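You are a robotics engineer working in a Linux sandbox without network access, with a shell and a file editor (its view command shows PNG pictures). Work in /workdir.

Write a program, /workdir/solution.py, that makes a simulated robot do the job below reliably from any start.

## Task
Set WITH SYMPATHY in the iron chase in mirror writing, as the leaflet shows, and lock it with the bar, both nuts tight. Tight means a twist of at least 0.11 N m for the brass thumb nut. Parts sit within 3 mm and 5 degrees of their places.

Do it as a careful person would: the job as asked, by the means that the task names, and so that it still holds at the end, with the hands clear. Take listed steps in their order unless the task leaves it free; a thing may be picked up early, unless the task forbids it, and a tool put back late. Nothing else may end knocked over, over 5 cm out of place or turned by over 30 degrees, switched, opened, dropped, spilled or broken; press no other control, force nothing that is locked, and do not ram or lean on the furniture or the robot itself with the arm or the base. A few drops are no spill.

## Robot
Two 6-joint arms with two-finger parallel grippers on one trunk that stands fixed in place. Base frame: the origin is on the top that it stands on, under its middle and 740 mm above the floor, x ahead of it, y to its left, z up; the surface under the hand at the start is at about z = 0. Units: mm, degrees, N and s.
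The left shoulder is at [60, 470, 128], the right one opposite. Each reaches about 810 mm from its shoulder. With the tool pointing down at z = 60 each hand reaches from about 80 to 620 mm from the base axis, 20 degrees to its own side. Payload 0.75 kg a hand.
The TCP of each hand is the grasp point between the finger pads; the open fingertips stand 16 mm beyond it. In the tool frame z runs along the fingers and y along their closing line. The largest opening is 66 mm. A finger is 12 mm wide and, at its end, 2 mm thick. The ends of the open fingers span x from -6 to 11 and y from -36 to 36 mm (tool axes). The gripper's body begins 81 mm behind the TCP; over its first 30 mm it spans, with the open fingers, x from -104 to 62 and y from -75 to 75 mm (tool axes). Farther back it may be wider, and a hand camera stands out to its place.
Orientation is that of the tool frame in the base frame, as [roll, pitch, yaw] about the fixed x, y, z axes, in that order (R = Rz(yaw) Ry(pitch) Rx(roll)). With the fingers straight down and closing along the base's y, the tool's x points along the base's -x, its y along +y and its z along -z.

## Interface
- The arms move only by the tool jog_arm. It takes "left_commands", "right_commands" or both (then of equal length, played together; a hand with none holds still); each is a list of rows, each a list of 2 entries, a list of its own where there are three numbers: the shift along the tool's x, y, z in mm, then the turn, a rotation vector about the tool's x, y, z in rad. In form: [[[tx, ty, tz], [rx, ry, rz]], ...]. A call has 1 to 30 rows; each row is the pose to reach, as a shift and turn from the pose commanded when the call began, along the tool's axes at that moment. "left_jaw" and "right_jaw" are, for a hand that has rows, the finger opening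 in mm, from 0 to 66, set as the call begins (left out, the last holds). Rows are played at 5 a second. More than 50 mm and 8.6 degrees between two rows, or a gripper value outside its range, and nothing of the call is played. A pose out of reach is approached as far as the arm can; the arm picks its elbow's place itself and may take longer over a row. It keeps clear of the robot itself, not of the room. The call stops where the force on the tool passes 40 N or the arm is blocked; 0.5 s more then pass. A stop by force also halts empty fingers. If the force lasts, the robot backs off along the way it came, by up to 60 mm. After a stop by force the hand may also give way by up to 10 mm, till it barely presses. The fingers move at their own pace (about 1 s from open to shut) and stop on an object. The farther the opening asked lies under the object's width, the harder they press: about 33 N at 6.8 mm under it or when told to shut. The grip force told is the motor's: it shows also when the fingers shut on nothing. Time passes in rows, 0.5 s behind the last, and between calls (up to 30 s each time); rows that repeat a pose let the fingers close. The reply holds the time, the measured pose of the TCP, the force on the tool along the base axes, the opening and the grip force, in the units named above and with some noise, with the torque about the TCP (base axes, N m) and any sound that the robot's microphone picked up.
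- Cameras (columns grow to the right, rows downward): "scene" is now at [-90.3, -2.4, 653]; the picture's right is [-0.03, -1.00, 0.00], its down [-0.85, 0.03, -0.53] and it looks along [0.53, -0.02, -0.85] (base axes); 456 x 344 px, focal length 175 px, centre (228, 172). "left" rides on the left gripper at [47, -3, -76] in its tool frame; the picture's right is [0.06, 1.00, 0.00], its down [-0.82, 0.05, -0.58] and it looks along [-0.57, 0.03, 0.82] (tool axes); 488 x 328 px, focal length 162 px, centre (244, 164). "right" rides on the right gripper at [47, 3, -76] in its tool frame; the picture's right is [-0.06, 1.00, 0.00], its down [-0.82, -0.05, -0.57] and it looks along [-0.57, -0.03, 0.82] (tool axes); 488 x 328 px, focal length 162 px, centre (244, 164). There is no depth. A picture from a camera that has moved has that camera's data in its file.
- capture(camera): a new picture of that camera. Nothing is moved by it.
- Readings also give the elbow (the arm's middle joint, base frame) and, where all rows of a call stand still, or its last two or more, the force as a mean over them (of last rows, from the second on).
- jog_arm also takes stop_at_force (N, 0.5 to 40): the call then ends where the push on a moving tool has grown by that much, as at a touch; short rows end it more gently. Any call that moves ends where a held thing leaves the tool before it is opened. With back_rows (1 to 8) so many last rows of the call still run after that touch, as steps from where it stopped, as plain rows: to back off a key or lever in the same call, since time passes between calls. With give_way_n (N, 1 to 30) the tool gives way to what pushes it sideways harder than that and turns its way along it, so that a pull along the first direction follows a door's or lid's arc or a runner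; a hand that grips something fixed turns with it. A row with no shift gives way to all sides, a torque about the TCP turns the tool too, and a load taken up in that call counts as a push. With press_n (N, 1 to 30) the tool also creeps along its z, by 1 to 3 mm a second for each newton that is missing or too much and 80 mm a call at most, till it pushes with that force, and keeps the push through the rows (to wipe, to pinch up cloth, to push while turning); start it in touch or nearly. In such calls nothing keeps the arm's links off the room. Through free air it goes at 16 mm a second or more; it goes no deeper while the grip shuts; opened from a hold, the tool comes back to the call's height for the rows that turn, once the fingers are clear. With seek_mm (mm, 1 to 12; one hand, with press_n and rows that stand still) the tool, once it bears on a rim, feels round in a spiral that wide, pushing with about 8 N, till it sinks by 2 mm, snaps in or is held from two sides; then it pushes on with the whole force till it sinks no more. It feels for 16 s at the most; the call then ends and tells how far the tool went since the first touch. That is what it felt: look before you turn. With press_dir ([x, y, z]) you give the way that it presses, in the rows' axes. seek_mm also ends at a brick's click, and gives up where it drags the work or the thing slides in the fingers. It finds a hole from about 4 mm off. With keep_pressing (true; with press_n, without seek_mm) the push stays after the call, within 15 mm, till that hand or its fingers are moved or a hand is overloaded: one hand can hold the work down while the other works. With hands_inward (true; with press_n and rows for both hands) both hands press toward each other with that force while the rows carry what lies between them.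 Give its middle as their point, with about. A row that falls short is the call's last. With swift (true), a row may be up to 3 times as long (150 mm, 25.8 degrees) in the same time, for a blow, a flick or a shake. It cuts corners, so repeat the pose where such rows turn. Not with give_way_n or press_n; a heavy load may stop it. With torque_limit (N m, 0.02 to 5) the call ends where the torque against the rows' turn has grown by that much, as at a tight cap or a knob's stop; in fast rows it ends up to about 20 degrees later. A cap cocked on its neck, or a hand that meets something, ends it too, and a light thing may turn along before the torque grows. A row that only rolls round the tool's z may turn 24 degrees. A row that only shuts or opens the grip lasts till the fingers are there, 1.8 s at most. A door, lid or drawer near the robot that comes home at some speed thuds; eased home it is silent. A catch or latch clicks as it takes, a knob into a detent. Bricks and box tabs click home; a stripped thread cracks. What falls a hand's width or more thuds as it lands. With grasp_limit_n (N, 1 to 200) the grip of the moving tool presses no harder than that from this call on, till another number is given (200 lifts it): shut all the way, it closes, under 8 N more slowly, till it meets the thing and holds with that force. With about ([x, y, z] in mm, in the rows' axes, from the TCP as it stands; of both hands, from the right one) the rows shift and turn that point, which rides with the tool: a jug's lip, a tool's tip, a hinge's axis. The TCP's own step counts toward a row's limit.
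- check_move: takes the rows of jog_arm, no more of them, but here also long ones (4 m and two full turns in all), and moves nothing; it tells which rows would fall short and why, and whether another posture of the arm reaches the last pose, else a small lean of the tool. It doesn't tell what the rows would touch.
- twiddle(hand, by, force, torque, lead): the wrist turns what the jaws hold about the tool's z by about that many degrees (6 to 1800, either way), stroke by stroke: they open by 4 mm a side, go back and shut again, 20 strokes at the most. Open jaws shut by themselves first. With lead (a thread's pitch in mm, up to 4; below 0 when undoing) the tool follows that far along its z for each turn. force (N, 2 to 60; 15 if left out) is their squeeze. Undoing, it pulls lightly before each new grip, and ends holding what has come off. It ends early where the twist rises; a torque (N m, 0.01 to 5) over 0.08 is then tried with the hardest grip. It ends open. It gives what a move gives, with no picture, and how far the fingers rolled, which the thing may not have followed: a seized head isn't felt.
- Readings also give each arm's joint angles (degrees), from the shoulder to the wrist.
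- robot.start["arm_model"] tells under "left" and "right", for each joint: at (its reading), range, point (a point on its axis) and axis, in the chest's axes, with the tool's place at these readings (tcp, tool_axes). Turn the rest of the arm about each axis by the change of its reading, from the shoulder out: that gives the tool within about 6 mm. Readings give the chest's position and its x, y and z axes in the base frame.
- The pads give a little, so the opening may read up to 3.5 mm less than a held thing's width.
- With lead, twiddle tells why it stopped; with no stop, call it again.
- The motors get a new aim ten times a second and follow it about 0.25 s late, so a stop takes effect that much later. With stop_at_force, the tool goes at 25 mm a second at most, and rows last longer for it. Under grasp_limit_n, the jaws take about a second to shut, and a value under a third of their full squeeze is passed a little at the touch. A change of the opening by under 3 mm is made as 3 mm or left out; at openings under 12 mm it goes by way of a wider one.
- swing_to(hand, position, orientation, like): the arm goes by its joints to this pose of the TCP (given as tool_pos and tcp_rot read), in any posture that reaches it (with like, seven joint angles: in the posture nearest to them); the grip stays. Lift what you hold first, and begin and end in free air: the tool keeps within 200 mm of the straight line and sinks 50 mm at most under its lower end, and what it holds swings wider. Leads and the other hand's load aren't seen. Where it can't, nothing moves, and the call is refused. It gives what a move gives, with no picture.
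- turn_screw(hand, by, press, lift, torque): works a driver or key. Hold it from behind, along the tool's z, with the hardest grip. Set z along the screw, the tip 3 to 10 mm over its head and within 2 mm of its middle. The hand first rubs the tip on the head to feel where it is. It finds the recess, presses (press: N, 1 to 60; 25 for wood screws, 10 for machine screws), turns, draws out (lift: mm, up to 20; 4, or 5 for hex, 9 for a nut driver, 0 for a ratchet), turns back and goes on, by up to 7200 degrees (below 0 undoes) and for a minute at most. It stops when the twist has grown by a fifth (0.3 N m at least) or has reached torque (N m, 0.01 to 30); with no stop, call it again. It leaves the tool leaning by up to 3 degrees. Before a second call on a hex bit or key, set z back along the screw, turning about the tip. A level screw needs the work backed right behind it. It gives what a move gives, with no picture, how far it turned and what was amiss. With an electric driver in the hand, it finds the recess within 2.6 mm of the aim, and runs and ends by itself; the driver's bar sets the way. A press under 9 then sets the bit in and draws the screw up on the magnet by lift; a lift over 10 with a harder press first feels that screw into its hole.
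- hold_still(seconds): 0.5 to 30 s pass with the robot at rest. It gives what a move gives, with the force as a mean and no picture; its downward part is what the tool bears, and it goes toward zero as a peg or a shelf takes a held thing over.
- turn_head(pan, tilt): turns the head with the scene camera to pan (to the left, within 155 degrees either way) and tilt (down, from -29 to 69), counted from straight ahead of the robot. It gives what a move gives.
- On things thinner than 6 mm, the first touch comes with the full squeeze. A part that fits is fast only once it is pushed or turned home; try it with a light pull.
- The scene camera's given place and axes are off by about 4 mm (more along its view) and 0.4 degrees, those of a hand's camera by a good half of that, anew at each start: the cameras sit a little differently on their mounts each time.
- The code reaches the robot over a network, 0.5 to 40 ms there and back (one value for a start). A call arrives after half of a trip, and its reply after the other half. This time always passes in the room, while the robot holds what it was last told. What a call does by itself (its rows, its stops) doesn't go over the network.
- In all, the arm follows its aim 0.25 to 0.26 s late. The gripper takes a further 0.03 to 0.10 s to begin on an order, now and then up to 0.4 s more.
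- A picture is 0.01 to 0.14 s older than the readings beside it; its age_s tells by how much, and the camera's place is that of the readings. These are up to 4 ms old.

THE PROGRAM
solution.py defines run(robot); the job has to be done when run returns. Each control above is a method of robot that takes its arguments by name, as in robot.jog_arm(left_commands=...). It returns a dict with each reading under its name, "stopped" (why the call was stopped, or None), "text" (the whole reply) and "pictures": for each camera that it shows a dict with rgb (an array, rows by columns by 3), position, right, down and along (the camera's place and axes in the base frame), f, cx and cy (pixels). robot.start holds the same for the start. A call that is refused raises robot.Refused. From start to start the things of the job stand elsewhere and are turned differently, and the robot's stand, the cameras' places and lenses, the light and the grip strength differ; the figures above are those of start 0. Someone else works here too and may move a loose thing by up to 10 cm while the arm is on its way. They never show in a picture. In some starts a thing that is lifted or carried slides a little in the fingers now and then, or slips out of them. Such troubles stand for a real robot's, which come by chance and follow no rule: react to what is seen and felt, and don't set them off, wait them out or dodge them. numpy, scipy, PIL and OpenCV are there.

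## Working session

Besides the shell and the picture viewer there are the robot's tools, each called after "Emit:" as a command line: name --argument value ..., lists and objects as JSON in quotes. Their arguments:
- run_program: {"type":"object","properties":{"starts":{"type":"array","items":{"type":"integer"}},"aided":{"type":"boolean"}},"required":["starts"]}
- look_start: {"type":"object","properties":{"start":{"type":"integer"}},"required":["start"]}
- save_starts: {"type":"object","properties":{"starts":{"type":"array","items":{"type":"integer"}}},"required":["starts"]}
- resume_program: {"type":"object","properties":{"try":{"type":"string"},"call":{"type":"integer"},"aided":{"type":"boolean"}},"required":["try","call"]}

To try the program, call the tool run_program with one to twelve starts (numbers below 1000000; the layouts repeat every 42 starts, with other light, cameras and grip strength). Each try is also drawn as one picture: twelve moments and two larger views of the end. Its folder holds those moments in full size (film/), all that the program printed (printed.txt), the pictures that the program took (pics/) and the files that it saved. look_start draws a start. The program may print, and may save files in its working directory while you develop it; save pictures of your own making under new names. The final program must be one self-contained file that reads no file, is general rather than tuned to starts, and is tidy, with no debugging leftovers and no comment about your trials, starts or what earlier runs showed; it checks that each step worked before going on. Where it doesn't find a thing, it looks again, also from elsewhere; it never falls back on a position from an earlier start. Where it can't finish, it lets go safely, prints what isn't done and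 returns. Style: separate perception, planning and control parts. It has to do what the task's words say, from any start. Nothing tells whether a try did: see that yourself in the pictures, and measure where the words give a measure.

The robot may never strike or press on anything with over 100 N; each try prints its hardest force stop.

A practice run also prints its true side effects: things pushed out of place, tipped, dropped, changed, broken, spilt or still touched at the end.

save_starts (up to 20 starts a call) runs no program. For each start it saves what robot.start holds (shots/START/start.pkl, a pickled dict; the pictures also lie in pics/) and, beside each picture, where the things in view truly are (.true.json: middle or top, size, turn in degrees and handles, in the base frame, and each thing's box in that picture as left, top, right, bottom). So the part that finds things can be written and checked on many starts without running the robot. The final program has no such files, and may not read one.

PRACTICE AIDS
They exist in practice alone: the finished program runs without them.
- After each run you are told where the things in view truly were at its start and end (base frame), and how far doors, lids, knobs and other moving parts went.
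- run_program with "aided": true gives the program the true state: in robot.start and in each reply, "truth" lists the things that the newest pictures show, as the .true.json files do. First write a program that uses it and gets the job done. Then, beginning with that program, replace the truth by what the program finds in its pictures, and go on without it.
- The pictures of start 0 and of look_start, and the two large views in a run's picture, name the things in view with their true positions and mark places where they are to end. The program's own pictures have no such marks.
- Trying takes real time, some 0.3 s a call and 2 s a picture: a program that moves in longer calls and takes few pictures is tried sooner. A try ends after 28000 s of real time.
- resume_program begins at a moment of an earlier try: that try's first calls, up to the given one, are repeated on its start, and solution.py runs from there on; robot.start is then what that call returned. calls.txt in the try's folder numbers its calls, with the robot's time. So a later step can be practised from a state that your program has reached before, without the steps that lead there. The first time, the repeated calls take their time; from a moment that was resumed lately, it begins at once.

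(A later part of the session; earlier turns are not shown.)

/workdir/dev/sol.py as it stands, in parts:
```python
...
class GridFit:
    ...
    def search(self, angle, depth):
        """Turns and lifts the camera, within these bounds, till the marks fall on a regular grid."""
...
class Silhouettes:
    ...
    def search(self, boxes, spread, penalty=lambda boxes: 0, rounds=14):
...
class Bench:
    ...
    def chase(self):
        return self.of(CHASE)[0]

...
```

```bash
cd /workdir; sed -n 236,690p src/80*
```

```text
            STRIP: ((-40, -5, -5), (4, 5, 5))}.get(part.shape, ((-4, -3, -4), (3, 7, 2.5)))
        return (low > least).all() and (high < most).all()

    def is_packed(self, strip, index):
        return self.is_placed(strip, index) and self.strays(strip, index)[0][0] > -1.2

    def mark_set(self, part, index):
        say('HOME', index, part.shape.name, self.offset(part, index) * DD, 't', max(arm.reply['clock'] for arm in self.scout.arms), f'cpu {time.process_time():.0f}')  #dev
        self.filled[index], part.set = part, True
        self.in_doubt = index + 1 < len(SLOTS) and SLOTS[index + 1].shape is BAR

    def enclose(self, arm, goal):
        """Brings open fingers round a part."""
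        arm.reach(goal @ shift(z=-22))
        arm.settle(goal @ shift(z=-22), 1.2, 3, 3)
        arm.creep(goal)
        rep(arm, '    at', goal)  #dev
        if (inverse(arm.tool()) @ goal)[2, 3] > 6 or arm.settle(goal, 0.9, 1, 5) > 2.5:
            raise Trouble('the fingers did not get round a part')

    def take(self, move):
        """Checks that the part is as expected, grips it and lifts it."""
        part, (_, arm, grasp, opening) = move.part, move.pick
        self.scout.travel(arm, backed_off(part.frame @ grasp.entry), opening)
        KIND[0] = 'pick'  #dev
        self.scout.confirm(part, arm.look(), move.rest is None and part.shape.name in BLOCKS)
        self.enclose(arm, part.frame @ grasp.entry)
        arm.set_jaw(0)
        rep(arm, '    shut', part.frame @ grasp.entry)  #dev
        if not -4.5 < arm.opening - grasp.width < 1.5:
            arm.set_jaw(opening)
            raise Trouble(f'the grip on the {part.shape.name} failed')
        held = inverse(arm.tool()) @ part.frame
        held = nudged(held, np.r_[0, -held[1, 3], 0, np.cross(held[:3, :3] @ grasp.hold[:3, 1], (0, 1, 0))])
        arm.load, arm.held, part.views = part, held, []
        self.scout.back_off(arm)

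    def check_load(self, arm):
        """Measures in a new picture how the part sits in the fingers. Returns the view."""
        KIND[0] = 'held'  #dev
        view, part = arm.look(), arm.load
        tool = arm.tool()
        tries = [fit_edges(Part(part.shape, part.frame), [view], [], (4, 2.5, 1.5), (1, 0.3, 1.2, 0.01, 0.1, 0.015), tool[:3, :3])]
        for x, z, pitch in lattice((0, -4, 4), (0, 5), (0, -0.25, 0.25)) if tries[0].match < 0.62 else ():
            start = Part(part.shape, tool @ nudged(arm.held, np.array([x, 0, z, 0, pitch * (part.shape.half.max() < 30), 0])))
            tries.append(fit_edges(start, [view], [], (7, 4, 2.5, 1.5), (3, 0.3, 3, 0.01, 0.2, 0.015), tool[:3, :3]))
        best = max(tries, key=lambda found: found.gain + 3 * (found is tries[0]))
        say('    held', f'm{best.match:.2f} n{best.support:.0f}', tries.index(best), difference(inverse(tool) @ best.frame, arm.held) * DD, arm.opening)  #dev
        if best.match < 0.4:
            raise Trouble(f'the {part.shape.name} is not seen in the fingers')
        part.frame, arm.held = best.frame, inverse(tool) @ best.frame
        return view

    def let_go(self, arm, spare=11):
        part = arm.load
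        part.frame, part.flat = arm.tool() @ arm.held, False
        arm.load = None
        arm.set_jaw(arm.opening + spare)
        self.scout.back_off(arm)

    def check_rest(self, arm, part, expected):
        KIND[0] = 'rest'  #dev
        view = arm.look()
        if within(part, self.bench.chase):
            self.scout.check_chase(view)
        self.scout.find_again(part, view, expected)

    def lay_down(self, arm, target, rest):
        part = arm.load
        self.scout.travel(arm, shift(z=55) @ target @ inverse(arm.held))
        with contextlib.suppress(Trouble):
            self.check_load(arm)
        goal = shift(z=1) @ target @ inverse(arm.held)
        arm.reach(shift(z=14) @ goal)
        with contextlib.suppress(Trouble):
            arm.creep(goal)
        rep(arm, '    down', goal)  #dev
        if arm.miss(goal) > 10:
            raise Trouble(f'the {part.shape.name} could not be laid down')
        self.let_go(arm)
        self.check_rest(arm, part, rest)

    def _tool(self, arm, target, x, y, z, roll=0.0):
        """The tool's pose that has the load so far from a target, in the chase's axes."""
        return self.bench.chase.frame @ nudged(target, np.array([x, y, z, roll, 0, 0])) @ inverse(arm.held)

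    def _aim(self, arm):
        if not self.scout.check_chase(self.check_load(arm)):
            raise Trouble('the chase is not where it was')

    def _bring(self, arm, target, *offset, limit=3.0, give=3.0):
        """Creeps with the load to an offset from a target; it must get there within a limit."""
        goal = self._tool(arm, target, *offset)
        arm.creep(goal, 4)
        rep(arm, '    bring' + str(np.round(offset[:3], 1)), goal)  #dev
        if arm.miss(goal, give) > limit:
            raise Trouble(f'the {arm.load.shape.name} met something on its way')

    def set_block(self, arm, index, target):
        """Lowers a block beside its place and slides it against the back and its neighbour.

        The narrow I would topple when let go under that push, so the next block slides it home."""
        neighbour = index > 0 and SLOTS[index - 1].shape is not STRIP
        gap = max(self.strays(self.filled[index - 1], index - 1)[1][1], 0) if neighbour else 0
        self.scout.travel(arm, self._tool(arm, target, -4, gap + 4, 45))
        self._aim(arm)
        arm.reach(self._tool(arm, target, -4, gap + 4, 28), 12)
        if SLOTS[index].spare < 10:
            self._close_row(arm, index, target, gap)
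        else:
            self._bring(arm, target, -4, gap + 4, 1.5)
            self._bring(arm, target, 1.2, gap + 3, 1.2, limit=6)
            if arm.load.shape is not BLOCKS['I']:
                self._bring(arm, target, 1.2, -2.2, 1.5, limit=6)
        self.let_go(arm)

    def _close_row(self, arm, index, target, gap):
        """Packs a row with its last block held above the chase's wall, then lowers that along its neighbour."""
        for push in (0.6, 1.3, 0.2, 2):
            self._bring(arm, target, -2.5, gap + 3, 16)
            self._bring(arm, target, -2.5, -2, 15.5, limit=6)
            y = self.offset(Part(arm.load.shape, arm.tool() @ arm.held), index)[1]
            goal = self._tool(arm, target, -2.5, y - push, 7.5)
            arm.creep(goal, 3)
            rep(arm, f'    close {y:.1f}', goal)  #dev
            if (arm.tool() - goal)[2, 3] < 2.7:
                self._bring(arm, target, -2.5, y + 0.6, 1.5)
                return self._bring(arm, target, 1.2, y + 0.6, 1.5, limit=6)
            self._bring(arm, target, -2.5, y + 1, 26)
            self._aim(arm)
        raise Trouble(f'the {arm.load.shape.name} does not fit in its row')

    def set_strip(self, arm, index, target):
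        """Dips one end of a strip in, touches the wall with it, and lays the strip a finger's room from the type."""
        back = min(SLOTS[index].spare - 1.3, 15)
        entry, roll = -back + 3 * (back < 15), 3 * DEG
        self.scout.travel(arm, self._tool(arm, target, entry, 3.5, 45))
        self._aim(arm)
        arm.reach(self._tool(arm, target, entry, 3.5, 30, roll), 12)
        self._bring(arm, target, entry, 3.5, 13.5, roll)
        self._bring(arm, target, entry, -2.3, 13.5, roll, limit=6)
        self._bring(arm, target, -back, -1, 3, limit=4)
        self.let_go(arm, 5)

    def push_strip(self, part, index):
        """Pushes a strip that lies in the chase up to the type, which packs the row."""
        choice = self.planner.push(SLOTS[index])
        if choice is None:
            raise Trouble('the strip is out of reach')
        arm, tool = choice[0], inverse(self.bench.chase.frame) @ choice[1]
        self.scout.travel(arm, backed_off(self.bench.chase.frame @ shift(-15) @ tool), PUSH_OPENING)
        self.check_rest(arm, part, part.frame)
        if part not in self.bench.parts or not self.is_placed(part, index):
            raise Trouble('the strip does not lie flat in the chase')
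        chase, behind = self.bench.chase.frame, self.offset(part, index)[0] - 7
        arm.reach(chase @ shift(behind, 0, 16) @ tool)
        for ahead in (behind, 5.5, -5):
            arm.creep(chase @ shift(ahead) @ tool)
            rep(arm, '    push', chase @ tool)  #dev
        self.scout.back_off(arm)
        self.check_rest(arm, part, chase @ SLOTS[index].frame)
        if part in self.bench.parts and self.is_packed(part, index):
            self.mark_set(part, index)

    def _peck(self, arm, target, aside, above, holes):
        """Lowers the load onto the studs' tops, harder if it seems to give. True if they have gone into its holes."""
        feet = np.array([(0, y, -arm.load.shape.half[2]) for y in holes])
        for push in (5, 8):
            arm.creep(self._tool(arm, target, *aside, above - push), 2)
            rep(arm, '    peck', self._tool(arm, target, *aside, above))  #dev
            self._aim(arm)
            depth = STUD_TOP - apply(inverse(self.bench.chase.frame) @ arm.load.frame, feet)[:, 2].max()
            say('    holes', (apply(inverse(self.bench.chase.frame) @ arm.load.frame, feet) - (STUD_X, 0, STUD_TOP)).ravel())  #dev
            if not 1.6 < depth < 3:
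                break
        return depth > 2.6

    def thread_on(self, arm, target, holes):
        """Brings the load's holes over the studs and lowers it a little, again and again till they are in."""
        above = STUD_TOP - target[2, 3] + arm.load.shape.half[2]
        self.scout.travel(arm, self._tool(arm, target, 0, 0, above + 22))
        self._aim(arm)
        for attempt in range(14):
            aside = rz(2.4 * attempt)[:2, 0] * 0.6 * max(attempt - 1, 0) ** 0.5
            arm.reach(self._tool(arm, target, *aside, above + 4), 6)
            self._aim(arm)
            arm.settle(self._tool(arm, target, *aside, above + 3), 0.45, 1.5)
            rep(arm, '    over', self._tool(arm, target, *aside, above + 3))  #dev
            if self._peck(arm, target, aside, above, holes):
                return
        raise Trouble(f'the {arm.load.shape.name} would not go on')

    def set_bar(self, arm, index, target):
        """Threads the bar on the studs, dips one end in, touches the wall with it and lowers the other."""
        self.thread_on(arm, target, (-STUD_Y, STUD_Y))
        for side in (1, -1, 1, -1):
            for x, y, z, roll in ((0, 2, 18, 3), (0, 2, 14, 3), (-0.5, -3.3, 14, 3), (-0.5, -2.2, 7, 0)):
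                goal = self._tool(arm, target, x, side * y, z, side * roll * DEG)
                arm.creep(goal, 4)
                rep(arm, f'    dip {side} {z}', goal)  #dev
            if (arm.tool() - goal)[2, 3] < 2.5:
                return self.let_go(arm, 5)
        raise Trouble('the bar does not go down')

    def set_nut(self, arm, index, target):
        self.thread_on(arm, target, (0,))
        nut, arm.load = arm.load, None
        nut.set, self.started[index] = True, [nut, 0.0]
        self.turn_nut(arm, index)

    def resume_nut(self, nut, index):
        """Takes hold again of a nut that was left on its stud."""
        nut.set, self.started[index] = True, self.started.get(index, [nut, 0.0])
        choice = self.planner.easiest([self._hold_nut(index, yaw) for yaw in np.arange(0, 360, 30) * DEG])
        if choice is None:
            raise Trouble('the nut is out of reach')
        arm, tool = choice[0], inverse(nut.frame) @ choice[1]
        self.scout.travel(arm, backed_off(nut.frame @ tool), NUT_OPENING + 5)
        height = self._nut_height(arm, index)
        self.started[index][1] = max(self.started[index][1], (THREAD - height + 1.5) * 2 * np.pi)
        self.enclose(arm, nut.frame @ tool)
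        self._grip_nut(arm)
        self.turn_nut(arm, index)

    def _nut_height(self, arm, index):
        """How far a started nut is seen to be above the bar. One that isn't on its stud is looked for."""
        view, nut = arm.look(), self.started[index][0]
        self.scout.check_chase(view)
        seen = fit_edges(Part(NUT, nut.frame), [view], self.bench.around(nut), (5, 3, 2, 1.5), (0.3, 0.3, 4, 1e-4, 1e-4, 1e-4))
        say('    nut', seen.match, self.offset(seen, index) * DD)  #dev
        if seen.match < 0.45:
            del self.started[index]
            self.scout.lose(nut, nut.centre)
            raise Trouble('the nut is not on its stud')
        return self.offset(seen, index)[2]

    def _grip_nut(self, arm):
        arm.set_jaw(0)
        if arm.opening < 23:
            arm.set_jaw(NUT_OPENING)
            raise Trouble('the grip on the nut failed')

    def _hold_nut(self, index, yaw):
        """The tool's pose on a started nut, which has sunk by the thread's pitch of 1 mm for each turn."""
        nut, turned = self.started[index]
        nut.frame = self.bench.chase.frame @ shift(z=max(THREAD - turned / (2 * np.pi), 0)) @ SLOTS[index].frame
        return nut.frame @ pose(rz(yaw)) @ NUT_HOLD

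    def _swivel(self, arm, index, angle, **options):
        """Takes the hand clockwise round a nut's axis. Returns the last pose aimed at."""
        start = heading(inverse(self._hold_nut(index, 0) @ inverse(NUT_HOLD)) @ arm.tool() @ inverse(NUT_HOLD))
        tools = [self._hold_nut(index, start - part) for part in np.linspace(0, angle, 2 + int(abs(angle) / (15 * DEG)))[1:]]
        arm.follow([arm.solve(tool) for tool in tools], 70, free=False, **options)
        return tools[-1]

    def _stroke(self, arm, index, end):
        """Turns a gripped nut till the wrist's roll is at an end, by small steps near the bar. True if it is tight."""
        twists = [0.0]
        while arm.joints[5] < end - 3 * DEG:
            start, free_run = arm.joints[5], THREAD * 2 * np.pi - self.started[index][1]
            angle = min(end - start, max(free_run, (4 if twists[-1] > 0.05 else 10) * DEG))
            goal = self._swivel(arm, index, angle, **({'torque_limit': 0.15} if angle > 20 * DEG else {}))
            self.started[index][1] += arm.joints[5] - start
            twists.append(arm.twist())
            rep(arm, f'      turn {self.started[index][1] / DEG:.0f} tw {twists[-1]:.2f} {arm.reply[arm.name + "_torque"][2]}', goal)  #dev
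            if twists[-1] > 0.24 or max(twists[:-3], default=0) > max(0.13, max(twists[-3:]) - 0.01):
                return True
        return False

    def turn_nut(self, arm, index):
        """Screws down the nut between the fingers, stroke by stroke."""
        low, high = arm.roll_range()
        say('    range', low / DEG, high / DEG, arm.joints / DEG)  #dev
        try:
            while not self._stroke(arm, index, high):
                if self.started[index][1] > 10 * 2 * np.pi:
                    raise Trouble('the nut does not get tight')
                arm.set_jaw(NUT_OPENING)
                goal = self._swivel(arm, index, low - arm.joints[5])
                rep(arm, '    back', goal)  #dev
                arm.settle(goal, 1.2, 1.5, 3)
                self._grip_nut(arm)
                rep(arm, '    shut', goal)  #dev
        finally:
            arm.set_jaw(NUT_OPENING)
        self.scout.back_off(arm)
        if self._nut_height(arm, index) < 4:
            self.mark_set(self.started[index][0], index)

    def fill(self, index):
        """Does the next step toward having a slot filled."""
        slot, chase = SLOTS[index], self.bench.chase
        if index in self.started:
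            return self.resume_nut(self.started[index][0], index)
        loose = [part for part in self.bench.of(slot.shape) if not part.set]
        for part in loose:
            if self.is_placed(part, index):
                return {STRIP: self.push_strip, NUT: self.resume_nut}.get(slot.shape, self.mark_set)(part, index)
        inside = [part for part in self.bench.parts if not part.set and part is not chase and within(part, chase)]
        others = [part for part in inside if part not in loose]
        parts = [part for part in loose if part in inside] or [part for part in loose if part.sure] or loose
        if others:
            self.carry(next(filter(None, map(self.planner.relay, others)), None), index)
        elif parts:
            goals = [chase.frame @ slot.frame @ turned for turned in symmetries(slot.shape)]
            self.carry(self.planner.next_move(parts, goals), index, parts[0])
        else:
            self.look_for(slot.shape, index)

    def carry(self, move, index, wanted=None):
        """Makes a move. Without one, the part that is wanted may not lie as it is thought to."""
        if move is None:
            if wanted:
                self.scout.study(wanted)
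            raise Trouble('no way was found to grip a part')
        part, arm, entry = move.part, move.pick.arm, move.part.frame @ move.pick.grasp.entry
        say(f'move {index} {desc(part)} {arm.name} cost {move.cost:.1f} open {move.pick.opening} tilt {lean(entry @ pose(ry(np.pi))) / DEG:.0f} roll {move.pick.grasp.roll / DEG:.0f}', 'direct' if move.rest is None else move.target[:3, 3])  #dev
        target = inverse(self.bench.chase.frame) @ move.target
        try:
            self.take(move)
            if move.rest is not None:
                return self.lay_down(arm, move.target, move.rest)
            if part.shape is NUT:
                return self.set_nut(arm, index, target)
            {STRIP: self.set_strip, BAR: self.set_bar}.get(part.shape, self.set_block)(arm, index, target)
            place = self.bench.chase.frame @ target
            self.check_rest(arm, part, shift(*(part.centre - place[:3, 3])[:2]) @ place)
        except Trouble as trouble:
            say('trouble', trouble)  #dev
            self.planner.failures.append((arm, entry))
            if arm.load:
                self.in_doubt = move.rest is None
                self.put_back(arm)
            raise

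    def put_back(self, arm):
        """After trouble, lays what a hand still holds on the mat, or looks for what it has lost."""
        part = arm.load
        for _ in range(3):
            with contextlib.suppress(Trouble):
                arm.set_jaw(0)
                if arm.opening < 5:
                    break
                self.scout.back_off(arm)
                move = self.planner.unload(arm)
                if move:
                    self.lay_down(arm, move.target, move.rest)
            if not arm.load:
                return
        place = arm.tool()[:3, 3]
        self.empty_hand(arm)
        self.scout.lose(part, place)

    def empty_hand(self, arm):
        """Lowers what a hand may hold straight down, lets go of it and backs off."""
        if arm.load and arm.opening > 5:
            bottom = apply(arm.tool() @ arm.held, arm.load.shape.corners)[:, 2].min()
            with contextlib.suppress(Trouble):
                arm.creep(shift(z=self.bench.level(arm.tool()[:3, 3]) - bottom) @ arm.tool())
        if arm.load:
            arm.load = None
            arm.set_jaw(arm.opening + 10)
        self.scout.back_off(arm)

    def look_for(self, shape, index):
        """Looks closer at the parts that may have been misread, turns them up, or else looks everywhere."""
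        doubtful = [part for part in self.bench.parts if not part.set and part.shape.colour == shape.colour == WOOD
                    and (not part.sure or len(self.bench.of(part.shape)) > NEEDED[part.shape])]
        part = min(doubtful, key=lambda part: (part.studies, -part.match), default=None)
        if part and part.studies < 2:
            self.scout.study(part)
        elif part and not part.sure and part.studies < 4 and part.match > 0.55 and lean(part.frame) > 45 * DEG:
            part.studies += 1
            self.carry(self.planner.relay(part), index)
        else:
            self.scout.survey(self.scout.LOW, self.scout.HIGH)

    def is_home(self, index, views):
        """Whether the views show a set part in its place. A strip is hidden by what follows it."""
        part = self.filled[index]
        if part.shape is STRIP and self.filled[index + 1]:
            return True
        seen, views = Part(part.shape, part.frame), views_of(views, part.corners, 4)
        self.bench.parts[self.bench.parts.index(part)] = seen
        self.bench.refit(seen, views)
        legible = legibility(seen, views, self.bench.around(seen)) if part.shape.name in BLOCKS else 1
        self.bench.parts[self.bench.parts.index(seen)] = part
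        say('    home', index, desc(seen), f'l{legible:.2f}', *self.strays(seen, index))  #dev
        home = seen.match > 0.42 and legible > 0.3 and (self.is_packed if part.shape is STRIP else self.is_placed)(seen, index)
        part.frame = seen.frame if home else part.frame
        return home

    def faults(self):
        """Looks the chase over, twice if need be. Returns the filled slots whose parts aren't right."""
        views, faults = [], [index for index, part in enumerate(self.filled) if part]
        for _ in range(2):
            views = self.scout.view_chase(views)
            faults = [index for index in faults if not self.is_home(index, views)]
            if not faults:
                break
        return faults

    def mend(self):
        """While no nut is on, takes a part that isn't right, and all that was set after it, for loose again."""
        self.in_doubt, faults = False, self.faults()
        say('mend', faults)  #dev
        if faults and not self.started:
            undone = list(filter(None, self.filled[faults[0]:]))
            self.filled[faults[0]:] = [None] * (len(SLOTS) - faults[0])
            for part in undone:
                part.set = False
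            self.scout.study(undone[0])

    def work(self):
        """Fills the slots in their order; the chase is looked over before it is locked and when things go wrong."""
        steps = collections.Counter()
        for k in range(START[0]): self.filled[k] = False  #dev
        while None in self.filled:
            index = self.filled.index(None)
            self.scout.arms[0].robot.note('state', state=snap(self))  #dev
            if index >= STOP[0]: return  #dev
            steps[index] += 1
            if steps[index] > 24:
                raise Trouble(f'the {SLOTS[index].shape.name} could not be set')
            try:
                self.mend() if self.in_doubt or steps[index] % 7 == 0 else self.fill(index)
            except Trouble as trouble:
                say('TROUBLE', trouble)  #dev
                for arm in self.scout.arms:
                    with contextlib.suppress(Trouble):
                        self.empty_hand(arm)


def run(robot):
    robot = Logged(robot)  #dev
    scout, undone = None, range(len(SLOTS))
    try:
        scout = Scout(robot)
        scout.take_stock()
        setter = Setter(scout)
        try:
            setter.work()
        finally:
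            undone = [index for index, part in enumerate(setter.filled) if not part]
        undone += setter.faults()
    except Trouble as trouble:
        print('Stopped:', trouble)
    for arm in scout.arms if scout else ():
        with contextlib.suppress(Trouble):
            scout.park(arm)
    print('Not in place: ' + ', '.join(SLOTS[index].shape.name for index in undone) if undone else 'Set and locked.')
```

```bash
cd /workdir; cat dev/build.sh dev/replay.py dev/state.py dev/ov.sh dev/lg.sh dev/crop.py; ls dev; cat tmp/d8.py; cat dev/90* 2>/dev/null
```

```text
#!/bin/bash
# build.sh [extra python line] : dev build; build.sh final : tidy build
cd /workdir
cat src/*.py dev/devhead.py > dev/sol.py
if [ "$1" = final ]; then cat src/*.py | grep -v '#dev$' > solution.py
elif [ -f "$1" ]; then cat dev/sol.py "$1" > solution.py
else (cat dev/sol.py; echo "$1") > solution.py; fi
python3 -c "import ast;ast.parse(open('solution.py').read())"; python3 -m pyflakes solution.py 2>/dev/null | head
import sys,glob; sys.path.insert(0,'/workdir/dev')
from data import *
import sol
class End(Exception): pass
class Replay:
    class Refused(Exception): pass
    def __init__(s,d,stop=None):
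        s.L=[e for e in load(d) if not e[0].startswith('note')]; s.start=s.L[0][2]; s.i=1; s.stop=stop
    def note(s,*a,**k): pass
    def __getattr__(s,name):
        def f(**k):
            if name=='check_move' and (s.i>=len(s.L) or not s.L[s.i][0].endswith('check_move')): return {'text':'ok'}
            while name!='check_move' and s.i<len(s.L) and s.L[s.i][0].endswith('check_move'): s.i+=1
            if s.i>=len(s.L) or (s.stop and s.i>=s.stop): raise End()
            n,_,r=s.L[s.i]; s.i+=1
            if n=='refused:'+name: raise s.Refused(r)
            if n!=name: raise End(f'diverged at {s.i}: {n} vs {name}')
            return r
        return f
def rundir(n,st=None): return sorted(glob.glob(f'/workdir/runs/{int(n):03d}_start{"*" if st is None else st}'))[0]
def views(d):
    L=load(d); V=[]; i=0
    for n,k,r in L:
        if not n.startswith('note'): i+=1
        if isinstance(r,dict) and 'clock' in r: clock=r['clock']
        if n=='capture': last=r['pictures'].get(k['camera'])
        if n=='note:view':
            v=View(last['rgb'],k['frame'],k['lens']); v.__dict__.update({a:b for a,b in k.items() if a not in('frame','lens')}); v.call=i-1; v.clock=clock; V.append(v)
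    cast={h:np.median([c for c in (v.colour_cast() for v in V if v.hand==h) if c is not None] or [np.ones(3)],0) for h in ('left','right')}
    for v in V: v.classify(cast[v.hand],v.mount,v.opening)
    return V
def pic(v,parts=(),s=2,labels=False,solids=[]):
    im=cv2.resize(PAL[v.labels] if labels else np.uint8(255*(v.rgb/255.)**.75),None,fx=s,fy=s,interpolation=cv2.INTER_CUBIC)
    for p in parts:
        for q in np.int32((v.project(apply(p.frame,visible_edges(v,p.shape.edges,p.frame,solids+(p.solids() if len(p.shape.boxes)>1 else []))[:,:3]))*s-.5)*8): cv2.circle(im,tuple(map(int,q)),8,(255,0,0),-1,cv2.LINE_AA,3)
    return im[::-1,::-1]
if __name__=='__main__':
    # replay.py run start t0 t1 [out] : pictures between two clock times
    V=[v for v in views(rundir(sys.argv[1],sys.argv[2])) if float(sys.argv[3])<=v.clock<=float(sys.argv[4])]
    print([(v.clock,v.kind,v.call) for v in V]); s=float(sys.argv[5]) if len(sys.argv)>5 else 1
    montage([pic(v,s=s) for v in V[:6]],2 if s>1 or len(V)<5 else 3,'/workdir/tmp/o.png')
# state(run,start,t=None): Scout+Setter of the current code in the state that a run had at its last fill() before clock t
import sys,os,pickle,importlib.util; sys.path.insert(0,'/workdir/dev')
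from replay import *
def snap(st):
    sc=st.scout
    return dict(clock=max(a.reply['clock'] for a in sc.arms), base=sc.planner.base,
      parts=[dict(name=p.shape.name,frame=p.frame.copy(),match=p.match,flat=p.flat,set=p.set,sure=p.sure,studies=p.studies) for p in sc.bench.parts],
      filled=[sc.bench.parts.index(p) if p in sc.bench.parts else None for p in st.filled],
      arms=[dict(values=a.calibration.values.copy(),joints=a.joints.copy(),aim=a.aim.copy(),anchor=a.anchor.copy(),parked=a.parked) for a in sc.arms],
      failures=[(a.name,f) for a,f in sc.planner.failures])
def states(run,start):
    d=rundir(run,start); S=[k['state'] for n,k,r in load(d,False) if n=='note:state']
    if S: return S
    f=f'/workdir/tmp/st_{run}_{start}.pkl'
    if not os.path.exists(f):
        sp=importlib.util.spec_from_file_location('old',d+'/solution.py'); m=importlib.util.module_from_spec(sp); sp.loader.exec_module(m)
        m.Logged=lambda r:r; fill=m.Setter.fill
        def f2(s,i): S.append(snap(s)); return fill(s,i)
        m.Setter.fill=f2
        try: m.run(Replay(d))
        except Exception as e: print('replay end',repr(e))
        pickle.dump(S,open(f,'wb'))
    return pickle.load(open(f,'rb'))
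class Fake:
    class Refused(Exception): pass
    def __init__(s,start): s.start=start; s.checks=0
    def check_move(s,**k): s.checks+=1; return {'text':'ok'}
    def note(s,*a,**k): pass
SH={s.name:s for s in [*sol.BLOCKS.values(),sol.STRIP,sol.BAR,sol.NUT,sol.CHASE]}
def state(run,start,t=1e9,k=None):
    S=states(run,start); s=S[k] if k is not None else [x for x in S if x['clock']<=t][-1]
    sc=sol.Scout(Fake(load(rundir(run,start))[0][2]))
    for q in s['parts']:
        p=sol.Part(SH[q['name']],q['frame']); p.__dict__.update({a:b for a,b in q.items() if a not in('name','frame')}); sc.bench.parts.append(p)
    for a,q in zip(sc.arms,s['arms']):
        a.calibration.values=q['values']; a.calibration._unpack(); a.joints,a.aim,a.anchor,a.parked=q['joints'],q['aim'],q['anchor'],q['parked']
    sc.planner.failures=[(sc.arms[n=='right'],f) for n,f in s['failures']]
    st=sol.Setter(sc); st.filled=[None if i is None else sc.bench.parts[i] for i in s['filled']]
    return sc,st
#!/bin/bash
# ov.sh run : per-start overview
for d in /workdir/runs/$(printf %03d $1)_start*; do
awk -v s=${d##*start} '/^move/{m++; if($0!~/direct/)r++} /^HOME/{h=$2; t=$(NF-2); c=$NF} /^TROUBLE/{sub(/^TROUBLE /,""); T[substr($0,1,48)]++} /^search/{S=S" "$2} /^study/{st++} /^mend/{M=M" "substr($0,6)} /  close/{cl++} /  peck/{p++} END{printf "%s L%d home=%s t=%d cpu=%d moves=%d relays=%d studies=%d close=%d pecks=%d mend%s search[%s]",s,s%42,h,t,c,m,r,st,cl,p,M,S; for(k in T) printf " | %dx %s",T[k],k; print ""}' $d/dev.txt; done
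#!/bin/bash
# lg.sh run start [extra-exclude] : filtered log
F='seed|  view |^    [A-Za-z]+\(|settle|^bench|chase True|held m'
[ -n "$3" ] && F="$F|$3"
grep -v -E "$F" /workdir/runs/$(printf %03d $1)_start$2/dev.txt | cut -c1-${W:-170}
# crop.py run start t0 t1 [size] : central crops of pictures between two clock times, several runs separated by '/'
import sys; sys.path.insert(0,'/workdir/dev')
from replay import *
ims=[]
for a in ' '.join(sys.argv[1:]).split('/'):
    a=a.split()
    V=[v for v in views(rundir(a[0],a[1])) if float(a[2])<=v.clock<=float(a[3])]
    print([(v.clock,v.kind,v.call) for v in V])
    for v in V:
        im=pic(v,s=3); ims.append(im[3*70:3*250,3*124:3*364])
montage(ims[:6],2 if len(ims)<5 else 3,'/workdir/tmp/o.png')
__pycache__
base.py
build.sh
crop.py
data.py
devhead.py
e_disc.py
ed.py
efit.py
grid.py
lg.sh
ov.sh
plot.py
replay.py
sol.py
state.py
x_bar0.py
x_close.py
x_fine.py
x_hold.py
x_nut0.py
x_probe.py
x_push.py
x_survey.py
xlib.py
import sys; sys.path.insert(0,'/workdir/dev')
from state import *
from sol import *
for start,t0,t1 in ((102,172,200),(105,184,205),(101,142,150)):
    V=[v for v in views(rundir(28,start)) if t0<=v.clock<=t1][:4]
    sc,st=state(28,start,t0); b=sc.bench
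    I=b.of(BLOCKS['I'])[0]; exp=b.chase.frame@SLOTS[2].frame
    print(start,[(v.clock,v.kind) for v in V])
    for vs in [[v] for v in V]+[V]:
        I.frame=exp; I.flat=False; b.fit(I,vs,(5,3,2,1.5))
        ink,w=ink_on_face(vs,I.frame,b.around(I)); g=I.shape.ink
        print('  ',len(vs),desc(I),f'n{I.support:.0f}', 'ink',round(w@(g*(2*ink-g))/(g@g),2), round(w@(g*g)/(g@g),2))
    I.frame=exp
    if start==102: montage([pic(v,[I],s=3,solids=b.around(I))[3*70:3*250,3*124:3*364] for v in V],2,'/workdir/tmp/o.png')
```

```bash
cd /workdir; dev/ov.sh 030
```

```text
0 L0 home=18 t=681 cpu=16 moves=5 relays=0 studies=0 close=0 pecks=5 mend search[ bar] | 1x the bar met something on its way | 1x the bar was not where it had been seen
1 L1 home=17 t=661 cpu=29 moves=16 relays=2 studies=33 close=0 pecks=18 mend search[ nut nut nut nut nut nut] | 1x the right arm was stopped: stopped in row 7 (rig | 6x the grip on the nut failed | 1x the nut would not go on | 1x the nut is not seen in the fingers | 2x the nut was not where it had been seen
25 L25 home=17 t=326 cpu=13 moves=9 relays=1 studies=30 close=0 pecks=36 mend search[ nut nut nut nut] | 1x the grip on the nut failed | 2x the nut would not go on | 1x the nut is not seen in the fingers | 1x the nut was not where it had been seen
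37 L37 home=18 t=514 cpu=14 moves=3 relays=0 studies=0 close=0 pecks=3 mend search[]
7 L7 home=16 t=299 cpu=22 moves=10 relays=3 studies=12 close=0 pecks=8 mend search[ nut nut H] | 1x the chase is not where it was | 1x the left arm was stopped: stopped in row 1 (left | 2x the bar met something on its way | 1x the H was not where it had been seen | 1x the left arm was stopped: stopped in row 4 (left | 1x the left arm was stopped: stopped in row 5 (left
```

```bash
cd /workdir; dev/ov.sh 30; cat dev/devhead.py | head -80; cat dev/data.py | head -60
```

```text
113 L29 home=18 t=973 cpu=34 moves=23 relays=3 studies=0 close=2 pecks=8 mend [] [] search[ bar nut] | 2x the right arm was stopped: stopped in row 4 (rig
114 L30 home=18 t=1572 cpu=51 moves=32 relays=3 studies=2 close=5 pecks=13 mend [] [] [12] [] [] [] [] [] search[ butterfly H T] | 1x the bar does not go down | 1x the H was not where it had been seen | 1x the right arm was stopped: stopped in row 5 (rig | 2x the strip met something on its way | 1x the left arm was stopped: stopped in row 5 (left | 1x the left arm was stopped: stopped in row 8 (left
115 L31 home=18 t=975 cpu=33 moves=24 relays=4 studies=2 close=2 pecks=3 mend [] search[ Y] | 1x the Y was not where it had been seen
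116 L32 home=18 t=1135 cpu=37 moves=27 relays=5 studies=1 close=4 pecks=4 mend [] [] [] search[ A] | 1x the left arm was stopped: stopped in row 6 (left | 1x the butterfly met something on its way
117 L33 home=18 t=976 cpu=32 moves=23 relays=3 studies=1 close=2 pecks=3 mend [] search[ T] | 1x the T was not where it had been seen
118 L34 home=18 t=956 cpu=35 moves=23 relays=3 studies=3 close=3 pecks=3 mend [] search[ H] | 1x the H was not where it had been seen | 1x no way was found to grip a part | 1x the strip does not lie flat in the chase
119 L35 home=18 t=1143 cpu=42 moves=27 relays=6 studies=3 close=2 pecks=3 mend [15] [] search[]
120 L36 home=18 t=1378 cpu=62 moves=35 relays=14 studies=9 close=2 pecks=3 mend [] [] [] search[ Y] | 1x the grip on the Y failed | 1x the Y was not where it had been seen
121 L37 home=18 t=1022 cpu=32 moves=25 relays=1 studies=0 close=2 pecks=4 mend [] [] search[ butterfly M] | 1x the grip on the M failed | 1x the M was not where it had been seen | 1x the left arm was stopped: stopped in row 5 (left | 2x the fingers did not get round a part
122 L38 home=18 t=1389 cpu=60 moves=32 relays=9 studies=8 close=2 pecks=4 mend [] [15] [] [] [] search[ I Y nut nut] | 1x the right arm cannot reach that far | 1x the I was not where it had been seen | 1x the left arm was stopped: stopped in row 3 (left | 1x the left arm was stopped: stopped in row 4 (left | 1x the right arm was stopped: stopped in row 5 (rig | 1x the fingers did not get round a part | 1x no way was found to grip a part | 2x the strip does not lie flat in the chase
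123 L39 home=18 t=1220 cpu=43 moves=28 relays=7 studies=0 close=2 pecks=14 mend [] [] search[] | 1x the right arm cannot reach that far
124 L40 home=17 t=908 cpu=34 moves=26 relays=7 studies=5 close=2 pecks=2 mend [15] [] [] [] [] [] search[ W nut] | 1x the left arm was stopped: stopped in row 17 (lef | 1x the left arm was stopped: stopped in row 7 (left


import sys, time, pickle, os
sys.path.insert(0, '/workdir/dev')
from base import Logged
np.set_printoptions(precision=2, suppress=True, linewidth=200)
cv2.setNumThreads(1)
_log = open('dev.txt' if '/runs/' in os.getcwd() else os.environ.get('DEVLOG', '/dev/null'), 'w', buffering=1)
KIND, STOP, START, DD = ["survey"], [99], [0], np.array([1, 1, 1, 57.3, 57.3, 57.3])
def say(*a): print(*a, file=_log)
def desc(p): return f"{p.shape.name}({p.centre[0]:.1f},{p.centre[1]:.1f},{p.centre[2]:.1f}) y{heading(p.frame)/DEG:.0f} t{lean(p.frame)/DEG:.0f} m{p.match:.2f} g{p.gain:.0f} v{len(p.views)}{'F' * p.flat}{'?' * (not p.sure)}"
def rep(a, label, T):
    r = a.reply; t = a.tool()
    say(label, 't', r['clock'], (difference(t, T) * DD).round(1), 'F', r[a.name + '_wrist_force'], 'o', r[a.name + '_opening'], r[a.name + '_grasp_force'])
def snap(st):
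    sc=st.scout
    return dict(clock=max(a.reply['clock'] for a in sc.arms), base=sc.planner.base,
      parts=[dict(name=p.shape.name,frame=p.frame.copy(),match=p.match,flat=p.flat,set=p.set,sure=p.sure,studies=p.studies) for p in sc.bench.parts],
      filled=[sc.bench.parts.index(p) if p in sc.bench.parts else None for p in st.filled],
      arms=[dict(values=a.calibration.values.copy(),joints=a.joints.copy(),aim=a.aim.copy(),anchor=a.anchor.copy(),parked=a.parked) for a in sc.arms],
      failures=[(a.name,f) for a,f in sc.planner.failures])
import sys; sys.path.insert(0,'/workdir/dev')
from sol import *
from base import load
import glob,pickle,os
np.set_printoptions(precision=2,suppress=True,linewidth=200)
def dataset(d):
    L=load(d); st=L[0][2]; views=[]; fingers=[]; calib={}; last=None
    yc=None
    for n,k,r in L:
        if n=='capture': last=r['pictures'].get(k['camera'])
        if n=='note:view':
            v=View(last['rgb'],k['frame'],k['lens']); v.hand=k['hand']; v.kind=k['kind']; v.located=k['located']; v.opening=k.get('opening',66.); v.mount=k.get('mount'); views.append(v)
        if n=='note:fingers': fingers.append(dict(k,rgb=last['rgb']))
        if n=='note:calib': calib[k['hand']]=k
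    for v in views:
        if v.mount is None and v.hand in calib: v.mount=calib[v.hand]['mount']
    yc=min((-65,-15,35,85,135,235),key=lambda y:abs(y-find_y(st)))
    truth=[dict(t,centre=np.array(t['centre'])-[340,yc,0]) for t in st.get('truth',[])]
    return dict(views=views,fingers=fingers,calib=calib,truth=truth,yc=yc,start=st)
def find_y(st):
    return [t for t in st['truth'] if 'chase' in t['name']][0]['centre'][1]
def ortho(v,x0,x1,y0,y1,z,s=6):
    xs=np.arange(x1,x0,-1/s); ys=np.arange(y1,y0,-1/s)
    P=np.stack([*np.meshgrid(xs,ys,indexing='ij'),np.full((len(xs),len(ys)),z)],-1)
    uv=(v.project(P)-.5).astype(np.float32)
    return cv2.remap(v.rgb,uv[...,0],uv[...,1],cv2.INTER_CUBIC)
def montage(ims,cols,out):
    h=max(i.shape[0] for i in ims);w=max(i.shape[1] for i in ims)
    ims=[cv2.copyMakeBorder(np.ascontiguousarray(i),0,h-i.shape[0]+2,0,w-i.shape[1]+2,0) for i in ims]
    while len(ims)%cols: ims.append(np.zeros_like(ims[0]))
    cv2.imwrite(out,np.vstack([np.hstack(ims[i:i+cols]) for i in range(0,len(ims),cols)])[...,::-1])
_S={}
def scene(n):
    if not _S: _S.update(pickle.load(open('/workdir/tmp/set.pkl','rb')))
    if n is None: return sorted(_S)
    D=_S[n]; V=[]
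    for d in D['views']:
        v=View(cv2.imdecode(d['rgb'],1),d['frame'].copy(),d['lens']); v.hand,v.kind,v.mount,v.opening=d['hand'],d['kind'],d['mount'],d['opening']; v.located=True; V.append(v)
    cast={h:np.median([c for c in (v.colour_cast() for v in V if v.hand==h) if c is not None],0) for h in ('left','right')}
    for v in V: v.classify(cast[v.hand],v.mount,v.opening)
    return V,D['truth'],D['yc']
PAL=np.uint8([[0,0,0],[0,90,0],[150,150,150],[90,90,200],[255,170,80],[255,255,0]])
def crop(v,p,mm,size=150,rgb=None):
    p=np.array(p,float); u=v.project(p); d=((p-v.frame[:3,3])@v.frame[:3,2]); s=size/2/(mm*v.lens[0]/d)
    M=np.array([[-s,0,size/2+s*(u[0]-.5)],[0,-s,size/2+s*(u[1]-.5)]]); return cv2.warpAffine(v.rgb if rgb is None else rgb,M,(size,size),flags=cv2.INTER_CUBIC)
def show(views,frame,half=None,part=None,size=130,mm=38,labels=False,solids=[]):
    ims=[]
    for v in views:
        p=frame[:3,3]; u=v.project(p); d=((p-v.frame[:3,3])@v.frame[:3,2]); s=size/2/(mm*v.lens[0]/d)
        im=crop(v,p,mm,size,PAL[v.labels] if labels else np.uint8(255*(v.rgb/255.)**.7)).copy(); to=lambda P:np.int32((size/2-s*(v.project(P)-u))*8)
        if part is not None:
            for q in to(apply(frame,visible_edges(v,part.shape.edges,frame,solids)[:,:3])): cv2.circle(im,tuple(map(int,q)),5,(255,0,0),-1,cv2.LINE_AA,3)
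        elif half is not None:
            c=to(apply(frame,Silhouettes.SIGNS*half))
            for a,b in Silhouettes.EDGES: cv2.line(im,tuple(map(int,c[a])),tuple(map(int,c[b])),(255,0,0),1,cv2.LINE_AA,3)
        ims.append(im)
    return ims
def mosaic(V,z=15,s=1,x0=-240,x1=260,y0=-520,y1=520):
    xs=np.arange(x1,x0,-1/s); ys=np.arange(y1,y0,-1/s)
    P=np.stack([*np.meshgrid(xs,ys,indexing='ij'),np.full((len(xs),len(ys)),z)],-1); acc=0; W=1e-30
```

```bash
cd /workdir; W=150 dev/lg.sh 30 124 'turn |back |shut ' | awk '/^move 17/{f=1} f' | head -70
```

```text
move 17 nut(97.8,188.0,21.5) y-2 t0 m0.87 g144 v7F left cost 0.6 open 40 tilt 0 roll 0 direct
    pick 0.3488571294259049 nut(97.8,188.3,21.5) y-3 t0 m0.91 g26 v0?
    at t 786.1 [ 0.8  0.   0.7 -0.3 -0.3  0.2] F [0.0, 0.2, 1.6] o 40.3 0.0
    over t 798.7 [ 0.   0.1  1.7 -0.   0.3 -0.2] F [-0.4, 1.8, -0.7] o 24.5 32.9
    peck t 800.5 [ 0.2  0.3 -3.8  0.1  0.1 -0.1] F [-0.2, 1.1, 4.8] o 24.5 32.8
    holes [  0.26 -54.73  -4.01]
    range -165.0 165.0 [-63.72  32.23  82.19   1.41  66.02 -90.58]
    nut 0.8136605492506591 [ 0.04 -0.18 -0.36  0.    0.   -0.  ]
HOME 17 nut [ 0.  0.  0. -0.  0.  0.] t 908.9 cpu 34
move 18 nut(112.8,-202.8,21.5) y-3 t0 m0.84 g159 v7F right cost 3.6 open 40 tilt 10 roll 0 [ -46.  -150.    21.5]
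    pick 0.3165043715272013 nut(113.0,-203.0,21.5) y-3 t0 m0.85 g21 v0?
    at t 924.2 [ 0.3 -1.3 -4.8 -0.2  0.2  0.3] F [-3.1, -3.4, 0.0] o 40.0 0.2
    down t 937.7 [ 0.6 -0.9 -0.3  0.2 -0.1 -0. ] F [0.5, 1.0, 1.8] o 24.8 32.8
    rest nut(-44.4,-151.2,21.5) y119 t0 m0.88 g22 v1F [ 1.56 -1.17  0.   -0.    0.   -0.84]
move 18 nut(-44.4,-151.2,21.5) y119 t0 m0.88 g22 v1F left cost 1.2 open 40 tilt 0 roll 0 direct
    pick 0.42450807234317034 nut(-44.5,-151.1,21.5) y118 t0 m0.87 g25 v0?
    at t 953.8 [ 2.6  0.4 -0.1 -0.1  0.2  0.4] F [-0.8, 2.7, -0.2] o 40.3 0.0
trouble the left arm was stopped: stopped in row 7 (left hand): the held thing left the tool; the commanded pose is now the measured one
search nut [-84.92  54.49  89.02]
TROUBLE the left arm was stopped: stopped in row 7 (left hand): the held thing left the tool; the commanded pose is now the measured one
    home 0 butterfly(-4.5,-64.8,28.8) y-90 t0 m0.74 g98 v3F? l1.05 [-0.59 -0.14 -0.  ] [-0.45 -0.05  0.  ]
    home 1 W(-4.6,-27.9,28.8) y-90 t0 m0.72 g96 v3F? l1.32 [-0.56  0.04 -0.  ] [-0.52  0.09  0.  ]
    home 2 I(-4.5,-7.9,28.8) y89 t0 m0.68 g31 v3F? l1.32 [-0.47 -0.61 -0.  ] [-0.25 -0.06  0.  ]
    home 3 T(-4.5,8.1,28.8) y-90 t0 m0.72 g36 v3F? l1.31 [-0.39  0.11 -0.  ] [-0.35  0.18 -0.  ]
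    home 4 H(-4.6,28.5,28.8) y-90 t0 m0.67 g56 v3F? l1.24 [-0.43 -0.02 -0.  ] [-0.32  0.13  0.  ]
    home 5 butterfly(-4.9,61.8,28.8) y-90 t0 m0.87 g93 v3F? l0.99 [-0.6   0.06 -0.  ] [-0.58  0.07  0.  ]
    home 7 S(-48.3,-78.5,28.8) y-90 t0 m0.66 g45 v3F? l1.43 [-0.27 -0.48 -0.  ] [-0.24 -0.43  0.  ]
    home 8 Y(-48.4,-58.4,28.8) y-91 t0 m0.72 g60 v3F? l1.35 [-0.48 -0.07 -0.  ] [-0.1   0.47  0.  ]
    home 9 M(-48.3,-34.7,28.8) y-90 t0 m0.74 g107 v3F? l1.36 [-0.21 -0.18 -0.  ] [-0.12 -0.09  0.  ]
    home 10 P(-48.8,-10.8,28.8) y-85 t0 m0.66 g61 v3F? l1.36 [-1.52 -0.96 -0.  ] [0.22 1.61 0.  ]
    home 11 A(-48.4,10.2,28.8) y-90 t0 m0.77 g86 v3F? l1.29 [-0.29 -0.09 -0.  ] [-0.13  0.13  0.  ]
    home 12 T(-48.6,33.2,28.8) y-90 t0 m0.73 g65 v3F? l1.14 [-0.3   2.02 -0.01] [-0.3   2.05  0.01]
    home 13 H(-48.5,51.8,28.8) y-90 t0 m0.71 g73 v3F? l1.30 [-0.26  0.07 -0.  ] [-0.16  0.22  0.  ]
    home 14 Y(-48.7,73.4,28.8) y-90 t0 m0.82 g80 v3F? l1.29 [-0.37  0.2  -0.  ] [-0.36  0.21  0.  ]
    home 16 bar(-90.1,-0.5,24.8) y0 t0 m0.73 g55 v3F l1.00 [-0.92  0.36 -0.  ] [-0.75  0.38  0.  ]
    home 17 nut(-89.6,-56.0,42.5) y5 t1 m0.87 g64 v2 l1.00 [-0.73 -0.37 -0.78] [-0.32 -0.01  0.14]
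mend []
    home 0 butterfly(-4.6,-64.4,28.8) y-90 t0 m0.78 g104 v3F? l1.05 [-0.62  0.27 -0.  ] [-0.46  0.38  0.  ]
    home 1 W(-4.6,-27.8,28.8) y-90 t0 m0.73 g99 v3F? l1.33 [-0.47  0.13 -0.  ] [-0.38  0.23  0.  ]
    home 2 I(-4.5,-8.0,28.8) y89 t0 m0.64 g26 v3F? l1.31 [-0.4  -0.67 -0.  ] [-0.23 -0.25  0.  ]
    home 3 T(-4.6,8.1,28.8) y-90 t0 m0.73 g44 v3F? l1.29 [-0.4   0.21 -0.  ] [-0.37  0.25  0.  ]
    home 4 H(-4.6,28.5,28.8) y-90 t0 m0.70 g62 v3F? l1.23 [-0.33  0.06 -0.  ] [-0.31  0.09  0.  ]
    home 5 butterfly(-4.9,61.7,28.8) y-90 t0 m0.84 g95 v3F? l0.97 [-0.54  0.02 -0.  ] [-0.52  0.04  0.  ]
    home 7 S(-48.3,-77.5,28.8) y-90 t0 m0.64 g43 v3F? l1.35 [-0.23  0.61 -0.  ] [-0.22  0.64  0.  ]
    home 8 Y(-48.4,-58.6,28.8) y-90 t0 m0.79 g71 v3F? l1.37 [-0.37 -0.09 -0.  ] [-0.29  0.03  0.  ]
    home 9 M(-48.4,-34.7,28.8) y-90 t0 m0.72 g104 v3F? l1.35 [-0.31 -0.25 -0.  ] [-0.09 -0.    0.  ]
    home 10 P(-48.4,-11.6,28.8) y-89 t0 m0.65 g58 v3F? l1.40 [-0.26 -0.52 -0.  ] [-0.08 -0.25  0.  ]
    home 11 A(-48.4,10.3,28.8) y-90 t0 m0.79 g89 v3F? l1.27 [-0.21  0.08 -0.  ] [-0.14  0.18  0.  ]
    home 12 T(-48.6,31.4,28.8) y-90 t0 m0.75 g69 v3F? l1.29 [-0.32  0.21 -0.  ] [-0.23  0.37  0.  ]
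    home 13 H(-48.5,51.7,28.8) y-90 t0 m0.70 g73 v3F? l1.29 [-0.23 -0.04 -0.  ] [-0.12  0.1   0.  ]
    home 14 Y(-48.6,73.3,28.8) y-90 t0 m0.81 g76 v3F? l1.32 [-0.23  0.14 -0.  ] [-0.2   0.19  0.  ]
    home 16 bar(-90.0,-0.6,24.8) y0 t0 m0.76 g62 v3F l1.00 [-0.83  0.3  -0.  ] [-0.69  0.32  0.  ]
    home 17 nut(-89.6,-55.9,42.2) y9 t2 m0.83 g58 v2 l1.00 [-0.44 -0.41 -1.14] [-0.38  0.36 -0.14]
mend []
    home 0 butterfly(-4.6,-64.7,28.8) y-90 t0 m0.75 g96 v3F? l1.05 [-0.9   0.36 -0.  ] [-0.59  0.57  0.  ]
    home 1 W(-4.7,-27.9,28.8) y-90 t0 m0.74 g100 v3F? l1.31 [-1.03  0.45 -0.  ] [-0.88  0.6   0.  ]
    home 2 I(-4.6,-7.9,28.8) y89 t0 m0.67 g29 v3F? l1.32 [-1.01 -0.11 -0.  ] [-0.88  0.21  0.  ]
    home 3 T(-4.6,8.0,28.8) y-90 t0 m0.71 g34 v3F? l1.30 [-1.02  0.5  -0.  ] [-0.94  0.63 -0.  ]
    home 4 H(-4.6,28.4,28.8) y-90 t0 m0.68 g55 v3F? l1.25 [-1.17  0.4  -0.  ] [-1.07  0.53  0.  ]
    home 5 butterfly(-4.9,61.8,28.8) y-90 t0 m0.91 g94 v3F? l0.99 [-1.64  0.41 -0.  ] [-1.33  0.62  0.  ]
    home 7 S(-48.2,-77.6,28.8) y-89 t0 m0.71 g54 v3F? l1.39 [-0.36  0.43 -0.  ] [-0.11  0.84  0.  ]
    home 8 Y(-48.4,-58.7,28.8) y-90 t0 m0.74 g61 v3F? l1.37 [-0.64 -0.06 -0.  ] [-0.45  0.21  0.  ]
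    home 9 M(-48.3,-34.7,28.8) y-90 t0 m0.73 g103 v3F? l1.35 [-0.65 -0.1  -0.  ] [-0.43  0.15  0.  ]
    home 10 P(-48.4,-11.6,28.8) y-89 t0 m0.64 g57 v3F? l1.40 [-0.87 -0.45 -0.  ] [-0.57  0.01  0.  ]
    home 11 A(-48.5,10.2,28.8) y-90 t0 m0.79 g87 v3F? l1.30 [-0.87  0.2  -0.  ] [-0.77  0.33  0.  ]
    home 12 T(-48.6,33.1,28.8) y-90 t0 m0.67 g54 v3F? l1.17 [-1.11  2.06 -0.01] [-0.95  2.32  0.01]
    home 13 H(-48.6,51.8,28.8) y-90 t0 m0.69 g66 v3F? l1.31 [-1.25  0.14 -0.  ] [-0.99  0.49  0.  ]
    home 14 Y(-48.7,73.3,28.8) y-90 t0 m0.79 g73 v3F? l1.29 [-1.32  0.25 -0.  ] [-1.15  0.49  0.  ]
    home 16 bar(-90.1,-0.5,24.8) y0 t0 m0.73 g58 v3F l1.00 [-1.93  0.25 -0.  ] [-0.82  0.4   0.  ]
    home 17 nut(-89.6,-56.0,42.5) y4 t1 m0.85 g61 v2 l1.00 [-0.88 -0.41 -0.7 ] [-0.6   0.05  0.2 ]
```

```bash
cd /workdir; cat > tmp/e1.py <<'E'
import re,glob
for run in (28,30):
  for d in sorted(glob.glob(f'/workdir/runs/{run:03d}_start*')):
    L=open(d+'/dev.txt').read().split('\n')
    for i,l in enumerate(L):
        if l.startswith('trouble') and 'left the tool' in l:
            mv=[x for x in L[:i] if x.startswith('move')][-1]
            s=[x for x in L[i:i+40] if x.startswith('search')][:1]
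            name=mv.split()[2].split('(')[0]
            nx=[x for x in L[i:] if x.startswith('move') and x.split()[2].startswith(name+'(')][:1]
            ch=[x for x in L[:i] if x.startswith('    chase(')][-1].split()[0]
            print(run,d.split('start')[1],mv.split()[1],mv.split()[2],'direct' if 'direct' in mv else 'relay',re.search(r'row \d+',l).group(0),s and s[0][7:],'->',nx and ' '.join(nx[0].split()[2:5]),ch)
E
python3 tmp/e1.py
```

```text
30 113 16 bar(72.0,0.3,18.5) direct row 4 bar [72.31 -2.91 91.11] -> bar(68.5,-0.6,18.5) y177 t0 chase(-42.3,0.2,20.3)
30 113 18 nut(116.7,59.2,21.5) relay row 4 nut [102.6   48.78  91.43] -> nut(112.6,60.3,21.5) y-4 t0 chase(-42.1,0.1,20.3)
30 114 0 butterfly(-84.9,-239.8,22.5) direct row 5 butterfly [ -21.02 -101.69   96.86] -> butterfly(-47.4,-177.3,22.5) y-140 t0 chase(-42.3,0.2,20.3)
30 114 12 T(-43.9,175.0,22.5) direct row 5 T [-47.85  41.62  92.97] -> T(0.5,161.5,25.9) y168 t90 chase(-42.1,0.2,20.3)
30 116 11 A(-177.0,314.2,11.5) direct row 6 A [-151.23  181.74  100.78] -> A(-216.4,215.2,11.4) y87 t90 chase(-42.3,0.2,20.3)
30 121 5 butterfly(-88.8,387.1,22.5) direct row 5 butterfly [-35.88 194.59 117.17] -> butterfly(-68.4,300.6,22.5) y-16 t0 chase(-56.4,-11.3,20.3)
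30 122 14 Y(-19.2,-362.8,22.5) relay row 5 Y [ -18.27 -182.52   94.98] -> Y(-5.9,-252.6,22.5) y-103 t0 chase(-42.4,0.1,20.3)
30 122 17 nut(98.8,76.0,21.5) direct row 4 nut [99.02 74.65 93.52] -> nut(-17.7,265.0,21.5) y1 t0 chase(-42.0,-0.4,20.3)
30 122 18 nut(103.5,67.9,23.8) relay row 3 nut [95.06 80.33 90.8 ] -> nut(112.1,37.9,21.5) y2 t180 chase(-41.8,-0.3,20.3)
30 124 1 W(-46.9,296.7,25.9) relay row 17 W [-22.97 316.41  95.28] -> W(-36.1,310.0,22.5) y-143 t0 chase(-42.4,0.2,20.3)
30 124 18 nut(-44.4,-151.2,21.5) direct row 7 nut [-84.92  54.49  89.02] -> [] chase(-42.4,0.1,20.3)
```

```bash
cd /workdir; python3 dev/replay.py 30 124 973 990 1
```

```text
[(973.5, 'pick', 865), (974.9, 'pick', 867), (977.3, 'pick', 869), (979.3, 'pick', 871), (981.1, 'pick', 873), (983.3, 'pick', 875), (987.5, 'pick', 877), (988.9, 'pick', 879)]
```

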